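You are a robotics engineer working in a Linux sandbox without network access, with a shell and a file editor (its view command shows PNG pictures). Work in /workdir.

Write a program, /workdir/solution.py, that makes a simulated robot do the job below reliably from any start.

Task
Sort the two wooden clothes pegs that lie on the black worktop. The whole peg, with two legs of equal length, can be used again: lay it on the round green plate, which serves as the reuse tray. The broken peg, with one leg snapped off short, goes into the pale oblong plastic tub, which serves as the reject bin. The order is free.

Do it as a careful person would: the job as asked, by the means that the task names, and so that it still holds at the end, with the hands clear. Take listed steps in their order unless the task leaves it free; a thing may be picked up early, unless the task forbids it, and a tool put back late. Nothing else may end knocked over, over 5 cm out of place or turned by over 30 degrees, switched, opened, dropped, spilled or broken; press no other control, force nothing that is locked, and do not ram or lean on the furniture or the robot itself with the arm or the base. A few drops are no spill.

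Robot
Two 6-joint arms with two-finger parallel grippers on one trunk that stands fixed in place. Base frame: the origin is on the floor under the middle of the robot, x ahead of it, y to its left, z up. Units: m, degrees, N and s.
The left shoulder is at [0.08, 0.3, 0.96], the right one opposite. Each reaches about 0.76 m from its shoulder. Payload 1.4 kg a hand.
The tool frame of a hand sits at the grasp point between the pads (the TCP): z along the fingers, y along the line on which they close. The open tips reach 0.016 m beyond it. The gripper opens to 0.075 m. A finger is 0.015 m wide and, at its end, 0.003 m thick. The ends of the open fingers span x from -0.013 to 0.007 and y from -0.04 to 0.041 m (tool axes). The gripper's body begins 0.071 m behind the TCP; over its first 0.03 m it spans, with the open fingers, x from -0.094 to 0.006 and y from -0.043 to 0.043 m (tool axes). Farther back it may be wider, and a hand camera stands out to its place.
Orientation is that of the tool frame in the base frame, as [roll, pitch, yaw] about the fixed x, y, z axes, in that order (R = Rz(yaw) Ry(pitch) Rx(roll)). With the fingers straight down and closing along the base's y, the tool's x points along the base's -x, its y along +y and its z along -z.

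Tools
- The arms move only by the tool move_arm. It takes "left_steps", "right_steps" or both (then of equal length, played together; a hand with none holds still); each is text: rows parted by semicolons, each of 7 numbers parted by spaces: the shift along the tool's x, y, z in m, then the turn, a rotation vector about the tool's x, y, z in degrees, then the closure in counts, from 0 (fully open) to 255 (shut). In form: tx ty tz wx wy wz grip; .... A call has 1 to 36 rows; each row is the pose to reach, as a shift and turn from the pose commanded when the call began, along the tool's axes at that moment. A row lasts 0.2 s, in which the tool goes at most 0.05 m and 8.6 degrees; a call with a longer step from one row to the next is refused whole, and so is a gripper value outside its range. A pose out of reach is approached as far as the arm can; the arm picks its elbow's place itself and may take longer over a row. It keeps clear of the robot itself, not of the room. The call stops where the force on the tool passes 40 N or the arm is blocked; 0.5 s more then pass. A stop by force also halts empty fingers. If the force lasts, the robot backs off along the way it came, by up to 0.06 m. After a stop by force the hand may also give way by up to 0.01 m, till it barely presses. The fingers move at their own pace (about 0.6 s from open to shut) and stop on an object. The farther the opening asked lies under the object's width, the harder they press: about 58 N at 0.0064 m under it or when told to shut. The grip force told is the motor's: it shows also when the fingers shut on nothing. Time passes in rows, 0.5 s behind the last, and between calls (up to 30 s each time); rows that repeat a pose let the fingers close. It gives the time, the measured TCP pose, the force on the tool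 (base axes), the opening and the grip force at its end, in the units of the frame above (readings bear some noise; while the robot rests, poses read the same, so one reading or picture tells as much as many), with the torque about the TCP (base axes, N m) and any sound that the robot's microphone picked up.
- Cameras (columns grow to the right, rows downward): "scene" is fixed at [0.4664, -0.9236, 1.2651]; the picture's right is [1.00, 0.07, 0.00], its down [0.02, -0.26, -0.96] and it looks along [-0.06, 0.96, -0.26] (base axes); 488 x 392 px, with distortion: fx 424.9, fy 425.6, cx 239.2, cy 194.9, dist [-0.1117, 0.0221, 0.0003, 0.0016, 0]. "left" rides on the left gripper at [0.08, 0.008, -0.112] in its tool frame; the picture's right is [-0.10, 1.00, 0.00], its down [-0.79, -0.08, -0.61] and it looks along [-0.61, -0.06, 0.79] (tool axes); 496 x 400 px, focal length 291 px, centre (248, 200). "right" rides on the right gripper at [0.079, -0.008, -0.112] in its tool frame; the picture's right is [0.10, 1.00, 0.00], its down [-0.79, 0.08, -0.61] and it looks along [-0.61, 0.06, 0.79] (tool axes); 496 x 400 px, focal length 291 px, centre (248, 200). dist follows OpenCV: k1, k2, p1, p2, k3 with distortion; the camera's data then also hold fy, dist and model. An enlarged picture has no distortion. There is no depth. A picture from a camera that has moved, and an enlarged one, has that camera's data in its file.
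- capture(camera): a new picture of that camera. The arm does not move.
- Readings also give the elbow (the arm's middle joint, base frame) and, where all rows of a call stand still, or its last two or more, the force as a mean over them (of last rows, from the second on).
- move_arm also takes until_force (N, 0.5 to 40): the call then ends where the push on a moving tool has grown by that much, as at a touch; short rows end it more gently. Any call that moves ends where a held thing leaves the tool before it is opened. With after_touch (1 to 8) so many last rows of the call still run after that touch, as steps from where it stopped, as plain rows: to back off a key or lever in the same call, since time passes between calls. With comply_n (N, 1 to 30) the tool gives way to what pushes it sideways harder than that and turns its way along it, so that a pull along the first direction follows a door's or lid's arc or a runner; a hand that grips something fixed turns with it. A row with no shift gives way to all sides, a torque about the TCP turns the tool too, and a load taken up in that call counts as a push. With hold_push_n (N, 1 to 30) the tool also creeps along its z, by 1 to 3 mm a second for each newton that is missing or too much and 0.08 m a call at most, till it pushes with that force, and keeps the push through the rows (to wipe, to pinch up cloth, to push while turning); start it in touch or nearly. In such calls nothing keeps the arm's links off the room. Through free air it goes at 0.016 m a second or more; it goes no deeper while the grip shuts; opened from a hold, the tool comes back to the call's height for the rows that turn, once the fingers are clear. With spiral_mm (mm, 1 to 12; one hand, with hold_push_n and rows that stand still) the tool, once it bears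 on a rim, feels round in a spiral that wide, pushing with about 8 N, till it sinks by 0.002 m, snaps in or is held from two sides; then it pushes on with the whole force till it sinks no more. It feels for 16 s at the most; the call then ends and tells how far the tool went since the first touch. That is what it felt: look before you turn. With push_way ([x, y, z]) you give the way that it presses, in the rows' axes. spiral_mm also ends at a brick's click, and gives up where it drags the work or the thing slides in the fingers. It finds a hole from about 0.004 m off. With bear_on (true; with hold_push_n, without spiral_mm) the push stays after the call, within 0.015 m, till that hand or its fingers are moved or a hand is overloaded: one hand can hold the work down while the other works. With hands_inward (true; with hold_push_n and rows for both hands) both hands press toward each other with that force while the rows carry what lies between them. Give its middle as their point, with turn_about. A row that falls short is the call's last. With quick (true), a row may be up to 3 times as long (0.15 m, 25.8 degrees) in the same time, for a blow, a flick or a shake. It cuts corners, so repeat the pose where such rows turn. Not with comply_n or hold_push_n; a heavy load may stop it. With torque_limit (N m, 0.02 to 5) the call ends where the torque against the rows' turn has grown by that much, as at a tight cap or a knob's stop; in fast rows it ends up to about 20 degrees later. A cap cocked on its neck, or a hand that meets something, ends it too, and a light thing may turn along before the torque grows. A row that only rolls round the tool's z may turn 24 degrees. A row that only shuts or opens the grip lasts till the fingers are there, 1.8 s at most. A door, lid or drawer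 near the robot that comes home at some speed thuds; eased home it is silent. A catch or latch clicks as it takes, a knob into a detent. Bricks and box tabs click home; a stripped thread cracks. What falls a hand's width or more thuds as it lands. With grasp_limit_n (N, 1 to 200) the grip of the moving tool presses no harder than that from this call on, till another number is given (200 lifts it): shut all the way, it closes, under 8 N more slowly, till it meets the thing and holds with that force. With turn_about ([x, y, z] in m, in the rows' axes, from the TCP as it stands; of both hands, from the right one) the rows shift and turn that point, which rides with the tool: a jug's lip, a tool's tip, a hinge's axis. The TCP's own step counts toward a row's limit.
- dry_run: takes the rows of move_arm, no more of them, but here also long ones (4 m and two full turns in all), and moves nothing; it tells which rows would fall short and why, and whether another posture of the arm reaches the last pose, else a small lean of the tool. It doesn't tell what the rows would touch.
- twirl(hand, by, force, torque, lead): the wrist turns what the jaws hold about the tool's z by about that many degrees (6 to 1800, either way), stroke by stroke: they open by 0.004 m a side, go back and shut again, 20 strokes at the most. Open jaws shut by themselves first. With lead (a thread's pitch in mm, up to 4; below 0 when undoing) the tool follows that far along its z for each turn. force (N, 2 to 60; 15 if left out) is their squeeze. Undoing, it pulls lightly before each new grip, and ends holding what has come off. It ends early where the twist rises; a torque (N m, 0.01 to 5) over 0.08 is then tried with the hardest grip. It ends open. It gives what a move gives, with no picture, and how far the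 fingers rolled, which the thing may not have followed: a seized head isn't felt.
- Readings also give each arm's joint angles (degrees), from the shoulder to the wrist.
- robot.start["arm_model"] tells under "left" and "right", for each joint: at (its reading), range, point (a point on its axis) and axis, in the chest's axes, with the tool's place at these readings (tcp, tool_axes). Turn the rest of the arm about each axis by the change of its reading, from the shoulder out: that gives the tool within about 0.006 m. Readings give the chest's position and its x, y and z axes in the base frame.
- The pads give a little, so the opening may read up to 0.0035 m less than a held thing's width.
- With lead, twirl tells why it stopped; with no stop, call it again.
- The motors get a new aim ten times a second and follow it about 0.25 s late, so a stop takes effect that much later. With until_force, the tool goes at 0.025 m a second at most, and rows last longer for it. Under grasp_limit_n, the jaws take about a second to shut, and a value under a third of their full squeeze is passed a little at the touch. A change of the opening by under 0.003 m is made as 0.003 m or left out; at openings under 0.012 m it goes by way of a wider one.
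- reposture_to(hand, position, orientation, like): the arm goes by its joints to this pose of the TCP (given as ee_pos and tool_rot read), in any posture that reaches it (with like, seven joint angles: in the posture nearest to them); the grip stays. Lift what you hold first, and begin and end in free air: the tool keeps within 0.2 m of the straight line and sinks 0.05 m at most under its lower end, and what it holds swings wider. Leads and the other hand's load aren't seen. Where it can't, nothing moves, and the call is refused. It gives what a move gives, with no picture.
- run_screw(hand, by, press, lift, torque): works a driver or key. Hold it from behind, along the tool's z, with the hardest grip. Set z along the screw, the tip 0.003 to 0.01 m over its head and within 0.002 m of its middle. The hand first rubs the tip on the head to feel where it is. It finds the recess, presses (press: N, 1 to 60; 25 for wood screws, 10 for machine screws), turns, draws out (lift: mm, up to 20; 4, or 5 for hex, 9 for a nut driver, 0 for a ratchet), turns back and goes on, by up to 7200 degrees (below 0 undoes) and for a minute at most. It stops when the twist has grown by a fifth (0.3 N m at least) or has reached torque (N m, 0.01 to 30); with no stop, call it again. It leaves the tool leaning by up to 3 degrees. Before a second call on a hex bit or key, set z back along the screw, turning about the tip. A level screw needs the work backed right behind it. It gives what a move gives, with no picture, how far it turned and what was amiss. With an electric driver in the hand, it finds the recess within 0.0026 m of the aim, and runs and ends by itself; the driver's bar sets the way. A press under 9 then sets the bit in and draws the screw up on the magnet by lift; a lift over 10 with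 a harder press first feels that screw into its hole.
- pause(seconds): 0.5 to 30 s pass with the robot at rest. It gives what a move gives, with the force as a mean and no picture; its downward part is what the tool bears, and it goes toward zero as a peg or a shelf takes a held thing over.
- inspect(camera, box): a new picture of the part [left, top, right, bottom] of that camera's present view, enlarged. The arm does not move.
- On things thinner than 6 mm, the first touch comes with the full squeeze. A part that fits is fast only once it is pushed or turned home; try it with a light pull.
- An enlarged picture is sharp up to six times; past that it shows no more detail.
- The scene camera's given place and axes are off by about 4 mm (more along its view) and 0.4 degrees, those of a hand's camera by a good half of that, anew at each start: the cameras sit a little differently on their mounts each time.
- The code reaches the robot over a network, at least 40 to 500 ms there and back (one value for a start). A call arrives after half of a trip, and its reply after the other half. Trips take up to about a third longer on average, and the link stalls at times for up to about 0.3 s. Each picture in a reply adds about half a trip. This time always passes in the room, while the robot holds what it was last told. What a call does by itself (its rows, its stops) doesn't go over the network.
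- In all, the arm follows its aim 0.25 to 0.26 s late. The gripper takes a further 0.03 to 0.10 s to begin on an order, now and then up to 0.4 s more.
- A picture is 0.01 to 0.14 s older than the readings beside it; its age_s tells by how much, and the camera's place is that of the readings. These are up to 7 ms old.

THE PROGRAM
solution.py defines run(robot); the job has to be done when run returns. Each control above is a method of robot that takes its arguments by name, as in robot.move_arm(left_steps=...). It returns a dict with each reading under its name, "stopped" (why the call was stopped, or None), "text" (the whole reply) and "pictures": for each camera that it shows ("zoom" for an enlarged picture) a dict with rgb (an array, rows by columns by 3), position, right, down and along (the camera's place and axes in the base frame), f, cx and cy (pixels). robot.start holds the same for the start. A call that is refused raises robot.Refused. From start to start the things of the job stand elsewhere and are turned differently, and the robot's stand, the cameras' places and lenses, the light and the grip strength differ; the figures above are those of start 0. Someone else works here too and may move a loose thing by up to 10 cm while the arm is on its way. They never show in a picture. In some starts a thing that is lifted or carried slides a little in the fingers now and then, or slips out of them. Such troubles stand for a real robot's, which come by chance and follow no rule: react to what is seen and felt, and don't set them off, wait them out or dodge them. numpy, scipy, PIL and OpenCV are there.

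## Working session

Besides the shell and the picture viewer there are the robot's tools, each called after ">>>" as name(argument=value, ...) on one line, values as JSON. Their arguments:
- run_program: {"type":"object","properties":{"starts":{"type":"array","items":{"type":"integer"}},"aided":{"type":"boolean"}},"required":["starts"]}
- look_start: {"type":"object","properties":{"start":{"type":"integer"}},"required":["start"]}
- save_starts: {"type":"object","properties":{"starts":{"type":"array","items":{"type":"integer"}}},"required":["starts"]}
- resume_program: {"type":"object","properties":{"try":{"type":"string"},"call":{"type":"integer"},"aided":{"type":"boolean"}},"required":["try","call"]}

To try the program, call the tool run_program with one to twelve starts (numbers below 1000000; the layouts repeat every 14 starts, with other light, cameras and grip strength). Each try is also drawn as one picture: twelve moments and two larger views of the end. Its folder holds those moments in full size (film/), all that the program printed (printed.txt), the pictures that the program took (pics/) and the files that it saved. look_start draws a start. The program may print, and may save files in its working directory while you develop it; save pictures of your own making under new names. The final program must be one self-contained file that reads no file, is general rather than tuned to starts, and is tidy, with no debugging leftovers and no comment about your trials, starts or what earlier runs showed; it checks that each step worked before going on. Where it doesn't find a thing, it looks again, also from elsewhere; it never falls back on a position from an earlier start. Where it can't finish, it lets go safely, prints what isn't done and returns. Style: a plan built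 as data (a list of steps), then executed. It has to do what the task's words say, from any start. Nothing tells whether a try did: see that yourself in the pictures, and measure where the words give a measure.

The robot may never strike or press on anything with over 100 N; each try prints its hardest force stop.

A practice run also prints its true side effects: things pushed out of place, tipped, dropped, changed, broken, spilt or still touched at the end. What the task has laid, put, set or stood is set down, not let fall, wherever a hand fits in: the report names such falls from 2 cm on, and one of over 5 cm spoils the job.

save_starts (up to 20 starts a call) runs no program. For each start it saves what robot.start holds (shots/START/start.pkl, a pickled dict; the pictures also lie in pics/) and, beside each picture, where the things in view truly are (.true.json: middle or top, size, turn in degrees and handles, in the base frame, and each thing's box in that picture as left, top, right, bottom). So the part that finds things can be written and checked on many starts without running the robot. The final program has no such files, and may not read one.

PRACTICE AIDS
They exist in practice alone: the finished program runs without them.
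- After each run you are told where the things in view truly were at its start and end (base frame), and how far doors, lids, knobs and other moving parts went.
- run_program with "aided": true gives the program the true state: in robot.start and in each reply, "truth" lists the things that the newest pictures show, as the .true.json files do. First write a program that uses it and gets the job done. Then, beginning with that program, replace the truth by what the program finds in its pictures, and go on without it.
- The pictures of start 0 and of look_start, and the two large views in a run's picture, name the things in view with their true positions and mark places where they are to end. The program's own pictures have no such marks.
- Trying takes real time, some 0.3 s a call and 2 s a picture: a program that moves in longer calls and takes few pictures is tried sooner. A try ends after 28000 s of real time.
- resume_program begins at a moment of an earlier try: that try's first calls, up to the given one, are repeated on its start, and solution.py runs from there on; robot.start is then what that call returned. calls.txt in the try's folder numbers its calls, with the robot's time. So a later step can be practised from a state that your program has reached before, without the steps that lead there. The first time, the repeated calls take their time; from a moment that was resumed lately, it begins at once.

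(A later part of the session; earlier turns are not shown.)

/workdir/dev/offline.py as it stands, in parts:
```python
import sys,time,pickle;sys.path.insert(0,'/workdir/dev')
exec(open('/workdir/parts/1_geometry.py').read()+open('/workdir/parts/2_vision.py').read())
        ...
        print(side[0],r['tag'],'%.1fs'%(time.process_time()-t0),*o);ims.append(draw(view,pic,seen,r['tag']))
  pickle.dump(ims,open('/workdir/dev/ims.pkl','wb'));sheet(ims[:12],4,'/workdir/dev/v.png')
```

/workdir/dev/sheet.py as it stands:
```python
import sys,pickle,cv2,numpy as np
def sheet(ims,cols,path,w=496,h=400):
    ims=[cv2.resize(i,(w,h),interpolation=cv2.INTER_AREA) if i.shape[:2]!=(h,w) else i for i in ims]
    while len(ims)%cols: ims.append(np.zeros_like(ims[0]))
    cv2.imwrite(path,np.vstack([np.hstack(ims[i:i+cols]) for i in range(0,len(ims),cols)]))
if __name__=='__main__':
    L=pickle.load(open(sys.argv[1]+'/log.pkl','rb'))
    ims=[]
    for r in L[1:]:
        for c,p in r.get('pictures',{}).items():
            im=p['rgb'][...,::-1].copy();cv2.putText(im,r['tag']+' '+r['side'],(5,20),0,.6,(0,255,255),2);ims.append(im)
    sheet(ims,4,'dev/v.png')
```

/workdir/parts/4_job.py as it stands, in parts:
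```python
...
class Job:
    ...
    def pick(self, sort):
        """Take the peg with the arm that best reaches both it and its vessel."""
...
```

>>> run_program(starts=[1,2,3,4,5,6], aided=true)

```text
start 1: the program ran to its end; ended at 378 s after 201 calls; force stops 0; side effects: none; picture: runs/008_start1/film.png
truly, at the start (base frame, m): wooden clothes peg middle [0.404, 0.22, 0.914], turned 144.0 degrees; side plate top [0.558, 0.044, 0.915], turned 99.0 degrees; broken clothes peg middle [0.413, -0.227, 0.915], turned -20.0 degrees; empty food tub middle [0.553, -0.203, 0.94], turned -149.0 degrees; side plate middle [0.558, 0.044, 0.921], turned 99.0 degrees; hob front left knob middle [0.51, 0.6, 0.93], turned to 0.0 degrees (shut 0.0, open 160.0); pan top drawer middle [0.619, 0.091, 0.744], slid to 0.0 (shut 0.0, open 0.445); hob back left knob middle [0.627, 0.6, 0.93], turned to 0.0 degrees (shut 0.0, open 160.0)
truly, at the end (base frame, m): wooden clothes peg middle [0.561, 0.044, 0.919], turned 152.0 degrees; side plate top [0.558, 0.044, 0.915], turned 100.0 degrees; broken clothes peg middle [0.555, -0.204, 0.919], turned 31.0 degrees; empty food tub middle [0.553, -0.203, 0.94], turned -149.0 degrees; hob front left knob middle [0.51, 0.6, 0.93], turned to 0.0 degrees (shut 0.0, open 160.0)
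truly, parts that move: hob front left knob turns from 0 (shut) to 160 (open) degrees: 0 at the start, 0 to 0 on the way, 0 at the end; pan top drawer slides from 0 (shut) to 445 (open) mm: 0 at the start, 0 to 0 on the way, 0 at the end; hob back left knob turns from 0 (shut) to 160 (open) degrees: 0 at the start, 0 to 0 on the way, 0 at the end; pan middle drawer slides from 0 (shut) to 445 (open) mm: 0 at the start, 0 to 0 on the way, 0 at the end; kettle lid turns from 0 (shut) to 82 (open) degrees: -0 at the start, -0 to -0 on the way, -0 at the end; brew head clamp lever turns from 0 (shut) to 80 (open) degrees: 0 at the start, 0 to 0 on the way, 0 at the end; brew head seal slides from 0 (shut) to 12 (open) mm: 0 at the start, 0 to 0 on the way, 0 at the end; kettle switch turns from 0 (shut) to 14 (open) degrees: 0 at the start, 0 to 0 on the way, 0 at the end
confirm: the broken peg was not seen in the tub
pick: the broken peg is not where it was seen
pick: the broken peg is not where it was seen
pick: the broken peg is not where it was seen
pick: the broken peg is not where it was seen
pick: the broken peg is not where it was seen
pick: the broken peg is not where it was seen
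pick: the broken peg is not where it was seen
The whole peg is in the plate.
Not done: the broken peg is not known to be in the tub.

start 2: the program ran to its end; ended at 310 s after 151 calls; force stops 0; side effects: none; picture: runs/008_start2/film.png
truly, at the start (base frame, m): wooden clothes peg middle [0.442, 0.388, 0.914], turned 80.0 degrees; side plate top [0.442, 0.198, 0.915], turned -168.0 degrees; broken clothes peg middle [0.503, -0.131, 0.915], turned 121.0 degrees; empty food tub middle [0.618, -0.119, 0.94], turned 173.0 degrees; hob front left knob middle [0.46, 0.5, 0.93], turned to 0.0 degrees (shut 0.0, open 160.0); double oven main temperature dial middle [0.35, 0.575, 0.798], turned to 0.0 degrees (shut 0.0, open 260.0); double oven main function dial middle [0.35, 0.675, 0.798], turned to 0.0 degrees (shut 0.0, open 180.0); hob back left knob middle [0.577, 0.5, 0.93], turned to 0.0 degrees (shut 0.0, open 160.0); side plate middle [0.442, 0.198, 0.921], turned -168.0 degrees
truly, at the end (base frame, m): wooden clothes peg middle [0.443, 0.198, 0.919], turned -16.0 degrees; side plate top [0.442, 0.198, 0.915], turned -168.0 degrees; broken clothes peg middle [0.614, -0.116, 0.919], turned 169.0 degrees; empty food tub middle [0.621, -0.119, 0.94], turned 173.0 degrees; side plate middle [0.442, 0.198, 0.921], turned -168.0 degrees; hob front left knob middle [0.46, 0.5, 0.93], turned to 0.0 degrees (shut 0.0, open 160.0); hob back left knob middle [0.577, 0.5, 0.93], turned to 0.0 degrees (shut 0.0, open 160.0)
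truly, parts that move: hob front left knob turns from 0 (shut) to 160 (open) degrees: 0 at the start, 0 to 0 on the way, 0 at the end; double oven main temperature dial turns from 0 (shut) to 260 (open) degrees: 0 at the start, 0 to 0 on the way, 0 at the end; double oven main function dial turns from 0 (shut) to 180 (open) degrees: 0 at the start, 0 to 0 on the way, 0 at the end; hob back left knob turns from 0 (shut) to 160 (open) degrees: 0 at the start, 0 to 0 on the way, 0 at the end; hob back right knob turns from 0 (shut) to 160 (open) degrees: 0 at the start, 0 to 0 on the way, 0 at the end; hob front right knob turns from 0 (shut) to 160 (open) degrees: 0 at the start, 0 to 0 on the way, 0 at the end; pan top drawer slides from 0 (shut) to 445 (open) mm: 0 at the start, 0 to 0 on the way, 0 at the end; kettle switch turns from 0 (shut) to 14 (open) degrees: 0 at the start, 0 to 0 on the way, 0 at the end
confirm: the broken peg was not seen in the tub
pick: the broken peg is not where it was seen
pick: the broken peg is not where it was seen
pick: the broken peg is not where it was seen
pick: the broken peg is not where it was seen
pick: the broken peg is not where it was seen
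pick: the broken peg is not where it was seen
pick: the broken peg is not where it was seen
The whole peg is in the plate.
Not done: the broken peg is not known to be in the tub.

start 3: the program ran to its end; ended at 275 s after 144 calls; force stops 0; side effects: none; picture: runs/008_start3/film.png
truly, at the start (base frame, m): wooden clothes peg middle [0.552, 0.269, 0.914], turned 94.0 degrees; side plate top [0.467, 0.055, 0.915], turned -79.0 degrees; broken clothes peg middle [0.451, -0.118, 0.915], turned -7.0 degrees; empty food tub middle [0.554, -0.231, 0.94], turned 0.0 degrees; side plate middle [0.467, 0.055, 0.921], turned -79.0 degrees; pan top drawer middle [0.619, 0.091, 0.744], slid to 0.0 (shut 0.0, open 0.445)
truly, at the end (base frame, m): wooden clothes peg middle [0.474, 0.049, 0.919], turned 149.0 degrees; side plate top [0.467, 0.055, 0.915], turned -79.0 degrees; broken clothes peg middle [0.549, -0.23, 0.919], turned -2.0 degrees; empty food tub middle [0.554, -0.23, 0.94], turned 0.0 degrees; side plate middle [0.467, 0.055, 0.921], turned -79.0 degrees; hob front left knob middle [0.51, 0.6, 0.93], turned to 0.0 degrees (shut 0.0, open 160.0)
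truly, parts that move: pan top drawer slides from 0 (shut) to 445 (open) mm: 0 at the start, 0 to 0 on the way, 0 at the end; hob front left knob turns from 0 (shut) to 160 (open) degrees: 0 at the start, 0 to 0 on the way, 0 at the end; hob back left knob turns from 0 (shut) to 160 (open) degrees: 0 at the start, 0 to 0 on the way, 0 at the end; hob back right knob turns from 0 (shut) to 160 (open) degrees: 0 at the start, 0 to 0 on the way, 0 at the end; hob front right knob turns from 0 (shut) to 160 (open) degrees: 0 at the start, 0 to 0 on the way, 0 at the end; pan middle drawer slides from 0 (shut) to 445 (open) mm: 0 at the start, 0 to 0 on the way, 0 at the end; kettle lid turns from 0 (shut) to 82 (open) degrees: -0 at the start, -0 to -0 on the way, -0 at the end; kettle switch turns from 0 (shut) to 14 (open) degrees: 0 at the start, 0 to 0 on the way, 0 at the end
pick: the whole peg is not between the fingers
confirm: the broken peg was not seen in the tub
pick: the broken peg is not where it was seen
pick: the broken peg is not where it was seen
pick: the broken peg is not where it was seen
pick: the broken peg is not where it was seen
pick: the broken peg is not where it was seen
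pick: the broken peg is not where it was seen
pick: the broken peg is not where it was seen
The whole peg is in the plate.
Not done: the broken peg is not known to be in the tub.

start 4: the program ran to its end; ended at 278 s after 135 calls; force stops 0; side effects: none; picture: runs/008_start4/film.png
truly, at the start (base frame, m): wooden clothes peg middle [0.411, 0.047, 0.914], turned 100.0 degrees; side plate top [0.529, -0.115, 0.915], turned 87.0 degrees; broken clothes peg middle [0.538, -0.446, 0.915], turned -154.0 degrees; empty food tub middle [0.432, -0.311, 0.94], turned -25.0 degrees; double oven main temperature dial middle [0.35, 0.475, 0.798], turned to 0.0 degrees (shut 0.0, open 260.0); hob back left knob middle [0.577, 0.4, 0.93], turned to 0.0 degrees (shut 0.0, open 160.0); double oven main function dial middle [0.35, 0.575, 0.798], turned to 0.0 degrees (shut 0.0, open 180.0)
truly, at the end (base frame, m): wooden clothes peg middle [0.532, -0.114, 0.919], turned 22.0 degrees; side plate top [0.529, -0.115, 0.915], turned 87.0 degrees; broken clothes peg middle [0.421, -0.271, 0.919], turned 165.0 degrees; empty food tub middle [0.421, -0.27, 0.94], turned -16.0 degrees; hob front left knob middle [0.46, 0.4, 0.93], turned to 0.0 degrees (shut 0.0, open 160.0); double oven main temperature dial middle [0.35, 0.475, 0.798], turned to 0.0 degrees (shut 0.0, open 260.0); side plate middle [0.529, -0.115, 0.921], turned 87.0 degrees; double oven main function dial middle [0.35, 0.575, 0.798], turned to 0.0 degrees (shut 0.0, open 180.0)
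truly, parts that move: double oven main temperature dial turns from 0 (shut) to 260 (open) degrees: 0 at the start, 0 to 0 on the way, 0 at the end; hob back left knob turns from 0 (shut) to 160 (open) degrees: 0 at the start, 0 to 0 on the way, 0 at the end; double oven main function dial turns from 0 (shut) to 180 (open) degrees: 0 at the start, 0 to 0 on the way, 0 at the end; hob front left knob turns from 0 (shut) to 160 (open) degrees: 0 at the start, 0 to 0 on the way, 0 at the end; pan top drawer slides from 0 (shut) to 445 (open) mm: 0 at the start, 0 to 0 on the way, 0 at the end; kettle lid turns from 0 (shut) to 82 (open) degrees: -0 at the start, -0 to -0 on the way, -0 at the end; kettle switch turns from 0 (shut) to 14 (open) degrees: 0 at the start, 0 to 0 on the way, 0 at the end; hob back right knob turns from 0 (shut) to 160 (open) degrees: 0 at the start, 0 to 0 on the way, 0 at the end
confirm: the broken peg was not seen in the tub
pick: the broken peg is not where it was seen
pick: the broken peg is not where it was seen
pick: the broken peg is not where it was seen
pick: the broken peg is not where it was seen
pick: the broken peg is not where it was seen
pick: the broken peg is not where it was seen
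pick: the broken peg is not where it was seen
The whole peg is in the plate.
Not done: the broken peg is not known to be in the tub.

start 5: the program ran to its end; ended at 1016 s after 536 calls; force stops 0; side effects: none; picture: runs/008_start5/film.png
truly, at the start (base frame, m): wooden clothes peg middle [0.377, 0.17, 0.914], turned 19.0 degrees; side plate top [0.52, 0.038, 0.915], turned -90.0 degrees; broken clothes peg middle [0.42, -0.249, 0.915], turned 96.0 degrees; empty food tub middle [0.522, -0.292, 0.94], turned 91.0 degrees; hob front left knob middle [0.46, 0.55, 0.93], turned to 0.0 degrees (shut 0.0, open 160.0); side plate middle [0.52, 0.038, 0.921], turned -90.0 degrees; hob back left knob middle [0.577, 0.55, 0.93], turned to 0.0 degrees (shut 0.0, open 160.0); espresso machine power button middle [0.576, -0.661, 1.162], slid to -0.0 (shut 0.0, open 0.003); wooden canister lid middle [0.7, 0.154, 1.034], turned -90.0 degrees; orange canister middle [0.7, 0.154, 0.971], turned -76.0 degrees; espresso machine single shot button middle [0.576, -0.703, 1.162], slid to -0.0 (shut 0.0, open 0.003)
truly, at the end (base frame, m): wooden clothes peg middle [0.521, 0.037, 0.919], turned -30.0 degrees; side plate top [0.52, 0.038, 0.915], turned -90.0 degrees; broken clothes peg middle [0.52, -0.3, 0.919], turned 112.0 degrees; empty food tub middle [0.522, -0.292, 0.94], turned 91.0 degrees; hob front left knob middle [0.46, 0.55, 0.93], turned to 0.0 degrees (shut 0.0, open 160.0); side plate middle [0.52, 0.038, 0.921], turned -90.0 degrees
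truly, parts that move: hob front left knob turns from 0 (shut) to 160 (open) degrees: 0 at the start, 0 to 0 on the way, 0 at the end; hob back left knob turns from 0 (shut) to 160 (open) degrees: 0 at the start, 0 to 0 on the way, 0 at the end; espresso machine power button slides from 0 (shut) to 3 (open) mm: -0 at the start, -0 to -0 on the way, -0 at the end; espresso machine single shot button slides from 0 (shut) to 3 (open) mm: -0 at the start, -0 to -0 on the way, -0 at the end; pan top drawer slides from 0 (shut) to 445 (open) mm: 0 at the start, 0 to 0 on the way, 0 at the end; kettle lid turns from 0 (shut) to 82 (open) degrees: -0 at the start, -0 to -0 on the way, -0 at the end; kettle switch turns from 0 (shut) to 14 (open) degrees: 0 at the start, 0 to 0 on the way, 0 at the end; brew head clamp lever turns from 0 (shut) to 80 (open) degrees: 0 at the start, 0 to 0 on the way, 0 at the end
pick: the broken peg is not between the fingers
confirm: the broken peg was not seen in the tub
find: the broken peg was not found
find: the broken peg was not found
find: the broken peg was not found
find: the broken peg was not found
find: the broken peg was not found
find: the broken peg was not found
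The whole peg is in the plate.
Not done: the broken peg is not known to be in the tub.

start 6: the program ran to its end; ended at 302 s after 161 calls; force stops 0; side effects: none; picture: runs/008_start6/film.png
truly, at the start (base frame, m): wooden clothes peg middle [0.374, 0.197, 0.914], turned -90.0 degrees; side plate top [0.465, 0.022, 0.915], turned 80.0 degrees; broken clothes peg middle [0.391, -0.249, 0.915], turned 101.0 degrees; empty food tub middle [0.516, -0.285, 0.94], turned 93.0 degrees; hob front left knob middle [0.46, 0.35, 0.93], turned to 0.0 degrees (shut 0.0, open 160.0); double oven main temperature dial middle [0.35, 0.425, 0.798], turned to 0.0 degrees (shut 0.0, open 260.0); hob back left knob middle [0.577, 0.35, 0.93], turned to 0.0 degrees (shut 0.0, open 160.0); double oven main function dial middle [0.35, 0.525, 0.798], turned to 0.0 degrees (shut 0.0, open 180.0); side plate middle [0.465, 0.022, 0.921], turned 80.0 degrees; hob back right knob middle [0.693, 0.35, 0.93], turned to 0.0 degrees (shut 0.0, open 160.0); wooden canister lid middle [0.7, 0.206, 1.034], turned -90.0 degrees; orange canister middle [0.7, 0.206, 0.971], turned -76.0 degrees; wooden canister lid middle [0.7, 0.107, 1.034], turned -90.0 degrees; orange canister middle [0.7, 0.107, 0.971], turned -76.0 degrees
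truly, at the end (base frame, m): wooden clothes peg middle [0.465, 0.023, 0.919], turned -34.0 degrees; side plate top [0.465, 0.022, 0.915], turned 80.0 degrees; broken clothes peg middle [0.509, -0.289, 0.919], turned -138.0 degrees; empty food tub middle [0.515, -0.285, 0.94], turned 93.0 degrees; hob front left knob middle [0.46, 0.35, 0.93], turned to 0.0 degrees (shut 0.0, open 160.0); hob back left knob middle [0.577, 0.35, 0.93], turned to 0.0 degrees (shut 0.0, open 160.0); side plate middle [0.465, 0.022, 0.921], turned 80.0 degrees
truly, parts that move: hob front left knob turns from 0 (shut) to 160 (open) degrees: 0 at the start, 0 to 0 on the way, 0 at the end; double oven main temperature dial turns from 0 (shut) to 260 (open) degrees: 0 at the start, 0 to 0 on the way, 0 at the end; hob back left knob turns from 0 (shut) to 160 (open) degrees: 0 at the start, 0 to 0 on the way, 0 at the end; double oven main function dial turns from 0 (shut) to 180 (open) degrees: 0 at the start, 0 to 0 on the way, 0 at the end; hob back right knob turns from 0 (shut) to 160 (open) degrees: 0 at the start, 0 to 0 on the way, 0 at the end; pan top drawer slides from 0 (shut) to 445 (open) mm: 0 at the start, 0 to 0 on the way, 0 at the end; kettle switch turns from 0 (shut) to 14 (open) degrees: 0 at the start, 0 to 0 on the way, 0 at the end; kettle lid turns from 0 (shut) to 82 (open) degrees: -0 at the start, -0 to -0 on the way, -0 at the end
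confirm: the broken peg was not seen in the tub
pick: the broken peg is not where it was seen
pick: the broken peg is not where it was seen
pick: the broken peg is not where it was seen
pick: the broken peg is not where it was seen
pick: the broken peg is not where it was seen
pick: the broken peg is not where it was seen
pick: the broken peg is not where it was seen
The whole peg is in the plate.
Not done: the broken peg is not known to be in the tub.
```

```bash
cd /workdir && for s in 1 2 3 4 5 6; do echo "== $s"; awk '{print} /!! confirm/{exit}' runs/008_start$s/notes.txt | grep -v "done " | tail -n +5 | awk '/grip 0.027/{c++} {if(c<2 || n++<2) print}' | cut -c1-210; done
```

```text
== 1
 12  22.8 look l [0.398 0.222 0.963] pl(0.549,0.042,-3|36 100 94 s0) fi(0.444,0.170,145|100 98 92 s1 b-0.14)
 14  25.2 look l [0.431 0.178 0.957] pl(0.549,0.043,-3|30 100 93 s0) fi(0.471,0.141,145|100 98 90 s1 b-0.12)
 16  27.2 look l [0.458 0.152 0.96 ] pl(0.551,0.045,2|53 100 94 s1) tu(0.547,-0.241,122|76 72 77 s2) fi(0.469,0.140,145|100 100 90 s0 b-0.21)
 19  30.6 look l [0.468 0.139 0.929] pl(0.551,0.046,1|40 100 92 s1) tu(0.546,-0.242,118|71 73 84 s0) fi(0.469,0.140,145|100 100 90 s1 b-0.27)
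 22  35.5 touch h=-1.6 xy err [-0.7 -0.5] pitch 30 roll -0 head -35 cost 0.2 F [1.4, -0.7, 5.9]
 23  37.7 grip 0.0 -> 0.012
 26  41.7 look l [0.503 0.074 0.959] pl(0.555,0.041,-3|82 100 96 s6) tu(0.558,-0.214,30|80 79 87 s0)
 28  44.8 look l [0.556 0.042 0.958] pl(0.557,0.039,-6|54 100 97 s1) tu(0.569,-0.215,118|63 84 87 s1)
 33  52.4 touch h=2.6 xy err [ 2.2 -0.5] pitch 33 roll -0 head -28 cost 0.3 F [2.7, -0.5, 5.5]
 34  52.4 look l [0.56  0.038 0.92 ] pl(0.558,0.038,-9|88 100 95 s2) tu(0.558,-0.222,32|46 83 81 s1)
 35  54.3 grip 0.027 -> 0.0269
 38  57.6 look l [0.558 0.039 0.974] pl(0.558,0.037,-11|49 100 96 s0) tu(0.571,-0.216,119|64 84 88 s1) fi(0.566,0.035,153|100 72 83 s0 b-0.12)
 41  66.5 look r [ 0.405 -0.218  0.962] se(0.414,-0.221,339|100 95 92 s1 b0.36)
 44  69.9 look r [ 0.414 -0.219  0.922] se(0.414,-0.221,340|100 92 91 s0 b0.37)
 47  74.5 touch h=0.2 xy err [1.4 0.1] pitch 23 roll 1 head -21 cost 0.3 F [1.3, 1.3, 6.3]
 48  76.8 grip 0.0 -> 0.0126
 51  83.0 look r [ 0.548 -0.17   1.   ] tu(0.558,-0.202,31|86 79 78 s2)
 53  91.3 look r [ 0.512 -0.231  0.99 ] pl(0.561,0.039,-6|88 100 90 s1) tu(0.555,-0.203,31|77 83 90 s2)
 55  94.5 look r [ 0.558 -0.205  0.998] pl(0.561,0.038,13|68 100 93 s0) tu(0.557,-0.203,31|58 85 93 s2) fi(0.566,0.041,153|100 87 87 s0 b-0.06)
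 61 103.9 touch h=1.2 xy err [-0.   0.7] pitch 24 roll 0 head 31 cost 0.8 F [5.5, -0.1, 6.9]
 62 103.9 look r [ 0.558 -0.202  0.916] pl(0.561,0.040,29|56 80 80 s2) tu(0.557,-0.203,31|76 65 66 s0)
 63 105.7 grip 0.027 -> 0.0267
 66 109.9 look r [ 0.558 -0.204  1.006] pl(0.561,0.039,1|57 100 92 s0) tu(0.558,-0.202,31|58 94 93 s1) fi(0.566,0.043,153|100 93 87 s0 b-0.06)
== 2
 10  22.3 look l [0.444 0.369 0.962] tu(0.293,0.662,89|37 70 76 s0) fi(0.441,0.380,80|100 97 92 s1 b-0.27)
 13  26.4 look l [0.441 0.379 0.926] fi(0.440,0.379,80|100 95 94 s1 b-0.39)
 16  32.0 touch h=-0.2 xy err [ 1. -0.] pitch 15 roll -0 head 80 cost 1.0 F [3.1, -1.0, 6.7]
 17  34.5 grip 0.0 -> 0.0121
 21  45.3 look l [0.382 0.207 0.953] pl(0.438,0.193,21|78 100 96 s4) tu(0.610,-0.124,173|47 74 87 s0) se(0.499,-0.134,122|100 91 86 s0 b0.11)
 23  48.3 look l [0.437 0.193 0.956] pl(0.438,0.195,18|52 100 95 s3) tu(0.611,-0.126,173|51 91 89 s0)
 28  57.3 touch h=0.8 xy err [-0.3  0.1] pitch 16 roll 0 head -16 cost 0.1 F [3.0, -1.7, 6.8]
 29  57.3 look l [0.439 0.195 0.918] pl(0.438,0.196,23|56 100 96 s2) tu(0.612,-0.127,173|24 95 91 s0)
 30  59.9 grip 0.027 -> 0.0271
 33  63.5 look l [0.437 0.195 0.965] pl(0.439,0.195,22|52 100 95 s0) tu(0.612,-0.127,173|37 91 92 s0) fi(0.441,0.194,345|100 92 91 s0 b-0.24)
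 36  73.1 look r [ 0.491 -0.122  0.962] tu(0.613,-0.121,173|71 83 86 s1) se(0.503,-0.133,122|100 95 87 s1 b0.70)
 39  77.3 look r [ 0.503 -0.134  0.927] tu(0.613,-0.119,173|58 90 82 s2) se(0.503,-0.133,122|100 90 87 s1 b0.92)
 42  82.7 touch h=2.3 xy err [ 0.9 -0.6] pitch 38 roll 1 head -58 cost 1.6 F [-2.3, -2.9, 2.8]
 43  85.1 grip 0.0 -> 0.0131
 46  92.8 look r [ 0.558 -0.105  0.992] tu(0.613,-0.121,173|81 75 87 s0)
 48  96.4 look r [ 0.612 -0.119  0.989] tu(0.615,-0.121,173|54 71 88 s1)
 54 106.7 touch h=3.4 xy err [3.1 0.3] pitch 30 roll 3 head -11 cost 4.6 F [2.6, 1.0, 3.6]
 55 106.7 look r [ 0.618 -0.12   0.923] tu(0.617,-0.121,173|79 76 88 s0)
 56 109.4 grip 0.027 -> 0.0271
 59 113.7 look r [ 0.615 -0.12   1.016] tu(0.619,-0.120,173|54 92 92 s1)
== 3
 12  24.7 look l [0.55  0.276 0.959] fi(0.552,0.266,92|100 99 92 s1 b-0.22)
 15  28.4 look l [0.552 0.267 0.928]
 15  28.4 !! pick Setback('the whole peg is not between the fingers')
 18  35.4 look l [0.253 0.309 1.112] pl(0.462,0.052,-0|100 100 95 s1) tu(0.559,-0.245,89|36 88 91 s0) fi(0.608,0.185,92|93 60 95 s0 b-0.02)
 20  41.6 look l [0.601 0.206 0.956] pl(0.463,0.052,-2|60 63 61 s0) fi(0.607,0.188,92|100 100 89 s1 b-0.16)
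 23  45.3 look l [0.607 0.187 0.931] fi(0.607,0.188,93|100 100 88 s0 b-0.21)
 26  50.2 touch h=5.4 xy err [ 0.4 -0.6] pitch 40 roll 4 head -75 cost 6.4 F [-5.5, 1.9, 2.7]
 27  52.5 grip 0.0 -> 0.0118
 30  59.8 look l [0.42  0.081 0.952] pl(0.464,0.052,-2|84 99 94 s1) tu(0.546,-0.240,67|90 60 72 s0) se(0.448,-0.127,353|100 64 80 s0 b0.08)
 32  62.5 look l [0.465 0.052 0.957] pl(0.465,0.051,-4|54 98 92 s0) tu(0.544,-0.232,65|100 63 71 s1)
 37  70.3 touch h=5.2 xy err [ 4.7 -2.8] pitch 42 roll 0 head -32 cost 0.4 F [0.9, 0.4, 6.9]
 38  70.3 look l [0.472 0.047 0.923] pl(0.465,0.051,-6|78 100 86 s0) tu(0.545,-0.233,66|93 62 73 s1)
 39  72.2 grip 0.027 -> 0.027
 42  75.5 look l [0.467 0.051 0.962] pl(0.465,0.051,-7|52 100 91 s0) tu(0.541,-0.264,90|70 76 81 s0) fi(0.476,0.044,149|100 86 80 s0 b-0.07)
 45  84.7 look r [ 0.439 -0.129  0.961] pl(0.468,0.052,-11|31 100 98 s0) tu(0.550,-0.233,-0|51 78 89 s0) se(0.453,-0.119,352|100 98 93 s0 b0.36)
 48  88.6 look r [ 0.453 -0.119  0.931] pl(0.468,0.052,-12|22 100 97 s0) tu(0.550,-0.233,-1|34 77 87 s0) se(0.453,-0.119,352|100 97 93 s0 b0.49)
 51  93.7 touch h=4.4 xy err [1.  1.2] pitch 16 roll 0 head -8 cost 0.2 F [2.1, 0.7, 6.6]
 52  96.0 grip 0.0 -> 0.0129
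 55 100.7 look r [ 0.495 -0.23   0.988] tu(0.551,-0.233,-0|74 78 88 s0)
 57 104.6 look r [ 0.549 -0.232  1.002] tu(0.552,-0.234,-1|62 84 90 s1)
 63 113.9 touch h=3.4 xy err [-1.  -0.8] pitch 16 roll -0 head -3 cost 0.9 F [-2.0, -0.3, 2.7]
 64 113.9 look r [ 0.551 -0.235  0.918] tu(0.552,-0.234,-1|76 74 87 s0)
 65 116.0 grip 0.027 -> 0.0266
 68 119.9 look r [ 0.55  -0.234  1.002] tu(0.553,-0.234,-0|60 89 91 s1)
== 4
 10  23.2 look r [0.41  0.03  0.957] fi(0.406,0.048,100|100 99 81 s1 b-0.19)
 13  27.4 look r [0.406 0.048 0.932] fi(0.406,0.049,100|100 97 83 s0 b-0.33)
 16  32.8 touch h=-1.2 xy err [-0.4  0.1] pitch 22 roll 0 head 100 cost 0.7 F [1.3, -0.1, 3.5]
 17  35.2 grip 0.0 -> 0.0122
 20  44.2 look r [ 0.464 -0.133  0.952] pl(0.522,-0.111,-11|79 100 96 s10)
 22  47.6 look r [ 0.519 -0.111  0.958] pl(0.524,-0.111,-9|54 100 96 s3)
 27  56.3 touch h=1.7 xy err [0.5 0.1] pitch 24 roll -0 head 22 cost 0.2 F [3.8, 2.5, 5.4]
 28  56.3 look r [ 0.523 -0.112  0.919] pl(0.525,-0.111,-8|71 100 92 s2)
 29  58.7 grip 0.027 -> 0.027
 32  62.3 look r [ 0.523 -0.112  0.972] pl(0.526,-0.111,-6|51 100 96 s1) fi(0.531,-0.109,22|100 88 90 s0 b-0.21)
 34  67.2 look r [ 0.525 -0.437  0.964] pl(0.526,-0.110,-5|34 74 73 s0) tu(0.430,-0.306,-24|22 70 85 s0) se(0.539,-0.437,-153|100 97 93 s1 b0.45)
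 37  71.4 look r [ 0.539 -0.439  0.926] se(0.543,-0.437,-153|100 96 91 s2 b0.63)
 40  76.7 touch h=6.4 xy err [ 2.4 -1.8] pitch 16 roll -1 head 27 cost 0.6 F [-3.6, -0.1, 3.9]
 41  78.8 grip 0.0 -> 0.013
 44  85.9 look r [ 0.38  -0.286  0.991] pl(0.524,-0.110,-5|47 100 90 s2) tu(0.418,-0.261,164|76 72 89 s1)
 46  88.6 look r [ 0.363 -0.247  0.992] pl(0.522,-0.111,-5|72 100 96 s1) tu(0.416,-0.262,164|74 73 89 s1) fi(0.533,-0.106,23|100 87 80 s0 b0.10)
 48  91.5 look r [ 0.412 -0.261  0.993] pl(0.522,-0.110,-5|62 100 97 s1) tu(0.417,-0.262,164|73 88 86 s0)
 54 102.2 touch h=-0.0 xy err [ 0.1 -0. ] pitch 17 roll 0 head -14 cost 0.8 F [1.2, 1.1, 5.9]
 55 102.2 look r [ 0.416 -0.262  0.915] tu(0.417,-0.262,164|74 76 82 s0)
 56 104.5 grip 0.027 -> 0.027
 59 108.7 look r [ 0.414 -0.262  1.009] pl(0.522,-0.110,-4|52 100 98 s1) tu(0.417,-0.264,164|63 91 92 s0)
== 5
 10  20.2 look l [0.368 0.165 0.963] pl(0.514,0.035,-25|53 100 97 s0) fi(0.378,0.167,18|100 98 94 s1 b-0.28)
 13  24.0 look l [0.377 0.164 0.928] pl(0.513,0.037,-24|39 100 97 s0) fi(0.378,0.167,18|100 100 93 s1 b-0.40)
 16  29.1 touch h=0.4 xy err [1.2 0.1] pitch 23 roll -0 head 18 cost 0.4 F [0.8, -1.7, 9.8]
 17  31.4 grip 0.0 -> 0.012
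 20  38.0 look l [0.465 0.067 0.959] pl(0.516,0.037,-22|80 99 96 s3) tu(0.516,-0.288,91|59 85 90 s1)
 22  41.4 look l [0.518 0.036 0.959] pl(0.517,0.036,-24|51 100 97 s0) tu(0.525,-0.306,90|49 84 92 s0)
 27  49.5 touch h=2.0 xy err [ 0.4 -1.7] pitch 24 roll 0 head -30 cost 0.2 F [-5.3, 3.0, 1.7]
 28  49.5 look l [0.52  0.033 0.919] pl(0.518,0.036,-22|59 100 95 s0) tu(0.528,-0.308,90|34 81 92 s0)
 29  51.5 grip 0.027 -> 0.027
 32  55.1 look l [0.52  0.035 0.974] pl(0.518,0.035,-23|49 100 95 s0) tu(0.526,-0.300,91|53 85 91 s1) fi(0.520,0.033,331|100 97 89 s0 b-0.19)
 35  65.8 look r [ 0.419 -0.236  0.96 ] tu(0.521,-0.279,92|52 85 94 s1) se(0.424,-0.242,97|100 94 90 s0 b0.56)
 38  69.9 look r [ 0.424 -0.241  0.928] tu(0.521,-0.279,92|38 91 93 s1)
 38  69.9 !! pick Setback('the broken peg is not between the fingers')
 41  77.8 look r [ 0.254 -0.311  1.111] pl(0.517,0.037,-23|79 100 95 s0) tu(0.522,-0.285,92|81 82 92 s0) se(0.414,-0.295,99|100 100 94 s0 b0.08) fi(0.522,0.038,151|100 59 78 s0 b-0.00)
 43  84.1 look r [ 0.413 -0.287  0.963] tu(0.526,-0.284,92|47 93 84 s0) se(0.413,-0.295,99|100 97 90 s0 b0.51)
 46  88.0 look r [ 0.413 -0.294  0.926] tu(0.524,-0.283,91|27 83 94 s0) se(0.415,-0.296,98|100 92 87 s0 b0.73)
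 49  93.1 touch h=0.5 xy err [0.6 1. ] pitch 15 roll 0 head -81 cost 1.4 F [2.3, 1.2, 8.1]
 50  95.6 grip 0.0 -> 0.013
 54 110.4 look r [ 0.506 -0.337  0.989] tu(0.524,-0.300,90|71 77 94 s10)
 57 123.0 look r [ 0.522 -0.297  0.991] tu(0.523,-0.284,92|64 74 92 s4)
 59 125.8 look r [ 0.503 -0.23   0.991] tu(0.522,-0.281,91|72 62 90 s2)
 62 138.3 look r [ 0.522 -0.283  0.992] tu(0.529,-0.294,91|62 91 96 s1)
 65 150.9 look r [ 0.51  -0.239  0.992]
 67 152.8 look l [0.252 0.311 1.112] pl(0.517,0.039,-24|100 100 95 s1) fi(0.529,0.030,332|100 86 82 s0 b0.01)
 69 156.1 look l [0.259 0.16  1.108] pl(0.520,0.038,-24|76 100 96 s0) tu(0.525,-0.291,90|100 80 91 s2)
 73 171.7 look r [ 0.506 -0.344  0.99 ] tu(0.523,-0.294,90|70 78 94 s3)
 75 174.3 look r [ 0.521 -0.297  0.998] tu(0.525,-0.295,90|76 72 91 s0)
 83 195.5 touch h=-0.9 xy err [0.1 0.1] pitch 8 roll 1 head -69 cost 6.9 F [0.0, 0.6, 2.2]
 84 195.5 look r [ 0.524 -0.292  0.918] tu(0.526,-0.297,91|71 67 51 s2)
 85 197.7 grip 0.027 -> 0.027
 88 201.6 look r [ 0.523 -0.292  1.007] tu(0.525,-0.285,92|70 81 88 s0)
== 6
 10  20.1 look l [0.375 0.199 0.964] pl(0.463,0.014,-9|57 100 75 s1) fi(0.376,0.187,269|100 100 90 s1 b-0.18)
 13  23.4 look l [0.376 0.188 0.928] pl(0.463,0.014,1|39 86 77 s1) fi(0.375,0.187,269|100 100 88 s0 b-0.21)
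 16  28.0 touch h=2.7 xy err [ 0.7 -0. ] pitch 15 roll 1 head -91 cost 1.1 F [2.8, 0.3, 8.8]
 17  30.4 grip 0.0 -> 0.012
 20  37.5 look l [0.419 0.048 0.958] pl(0.465,0.016,2|79 100 96 s1) tu(0.509,-0.291,92|37 94 94 s0) se(0.394,-0.277,101|87 72 74 s0 b0.12)
 22  40.8 look l [0.464 0.018 0.958] pl(0.465,0.018,5|52 100 97 s0) tu(0.511,-0.294,92|62 75 83 s0)
 27  48.5 touch h=4.3 xy err [ 0.4 -1.1] pitch 16 roll -0 head -35 cost 0.1 F [-1.5, 0.8, 2.9]
 28  48.5 look l [0.465 0.018 0.921] pl(0.466,0.019,7|57 100 94 s0) tu(0.511,-0.296,92|42 92 90 s0)
 29  50.3 grip 0.027 -> 0.027
 32  54.0 look l [0.464 0.019 0.973] pl(0.466,0.017,5|51 100 94 s0) tu(0.511,-0.293,92|48 79 88 s1) fi(0.467,0.018,325|100 98 89 s0 b-0.18)
 35  64.2 look r [ 0.393 -0.271  0.962] tu(0.511,-0.292,93|48 91 91 s0) se(0.392,-0.255,100|100 96 90 s0 b0.72)
 37  66.0 look r [ 0.39  -0.248  0.959] tu(0.510,-0.288,93|49 86 93 s0) se(0.392,-0.255,100|100 97 88 s0 b0.58)
 40  69.4 look r [ 0.393 -0.255  0.929] tu(0.510,-0.288,92|32 90 91 s0) se(0.392,-0.256,100|100 97 86 s0 b0.83)
 43  74.1 touch h=-2.6 xy err [ 0.1 -0. ] pitch 15 roll 1 head -80 cost 1.6 F [1.6, 0.9, 6.0]
 44  76.3 grip 0.0 -> 0.0129
 48  88.8 look r [ 0.467 -0.324  0.992] pl(0.466,0.015,2|83 100 90 s0) tu(0.508,-0.292,92|76 56 91 s3) fi(0.467,0.025,324|100 62 76 s0 b-0.00)
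 50  91.6 look r [ 0.508 -0.291  0.995] pl(0.466,0.014,5|63 100 92 s1) tu(0.507,-0.291,92|69 63 92 s10) fi(0.467,0.023,323|100 82 80 s0 b-0.00)
 56 101.2 touch h=-3.7 xy err [-0.5 -0.8] pitch 16 roll -0 head 41 cost 6.8 F [4.4, -0.3, 5.4]
 57 101.2 look r [ 0.507 -0.292  0.912] tu(0.507,-0.291,92|76 71 87 s1)
 58 103.1 grip 0.027 -> 0.027
 61 107.3 look r [ 0.511 -0.291  1.01 ] pl(0.466,0.013,3|49 100 92 s0) tu(0.506,-0.290,92|70 57 92 s7) fi(0.467,0.021,323|100 94 87 s0 b-0.06)
```

```bash
cd /workdir && cat > dev/pick.py <<'E'
import sys,pickle,cv2,numpy as np
sys.path.insert(0,'/workdir/dev')
from sheet import sheet
import glob
# usage: pick.py 008_start1:64,66 ...
ims=[]
for a in sys.argv[1:]:
    run,ids=a.split(':');L=pickle.load(open('/workdir/runs/%s/log.pkl'%run,'rb'))
    for i in ids.split(','):
        for c,p in L[int(i)]['pictures'].items():
            im=p['rgb'][...,::-1].copy();cv2.putText(im,run.replace('start','')+' '+i+' '+c,(5,390),0,.6,(0,255,255),2);ims.append(im)
sheet(ims,min(4,len(ims)),'/workdir/dev/v.png')
E
for s in 1 2 3 4 5 6; do grep -A3 "done lay broken" runs/008_start$s/notes.txt | awk '{printf "%s ",$1}'; echo; done
```

```text
64 66 68 70 
57 59 61 63 
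66 68 70 72 
57 59 61 63 
86 88 90 92 
59 61 63 65 
```

```bash
cd /workdir && python dev/pick.py 008_start1:66 008_start2:59 008_start3:68 008_start4:59 008_start5:88 008_start6:61,50,48 008_start5:54,57,62,65
```

```text
(no output)
```

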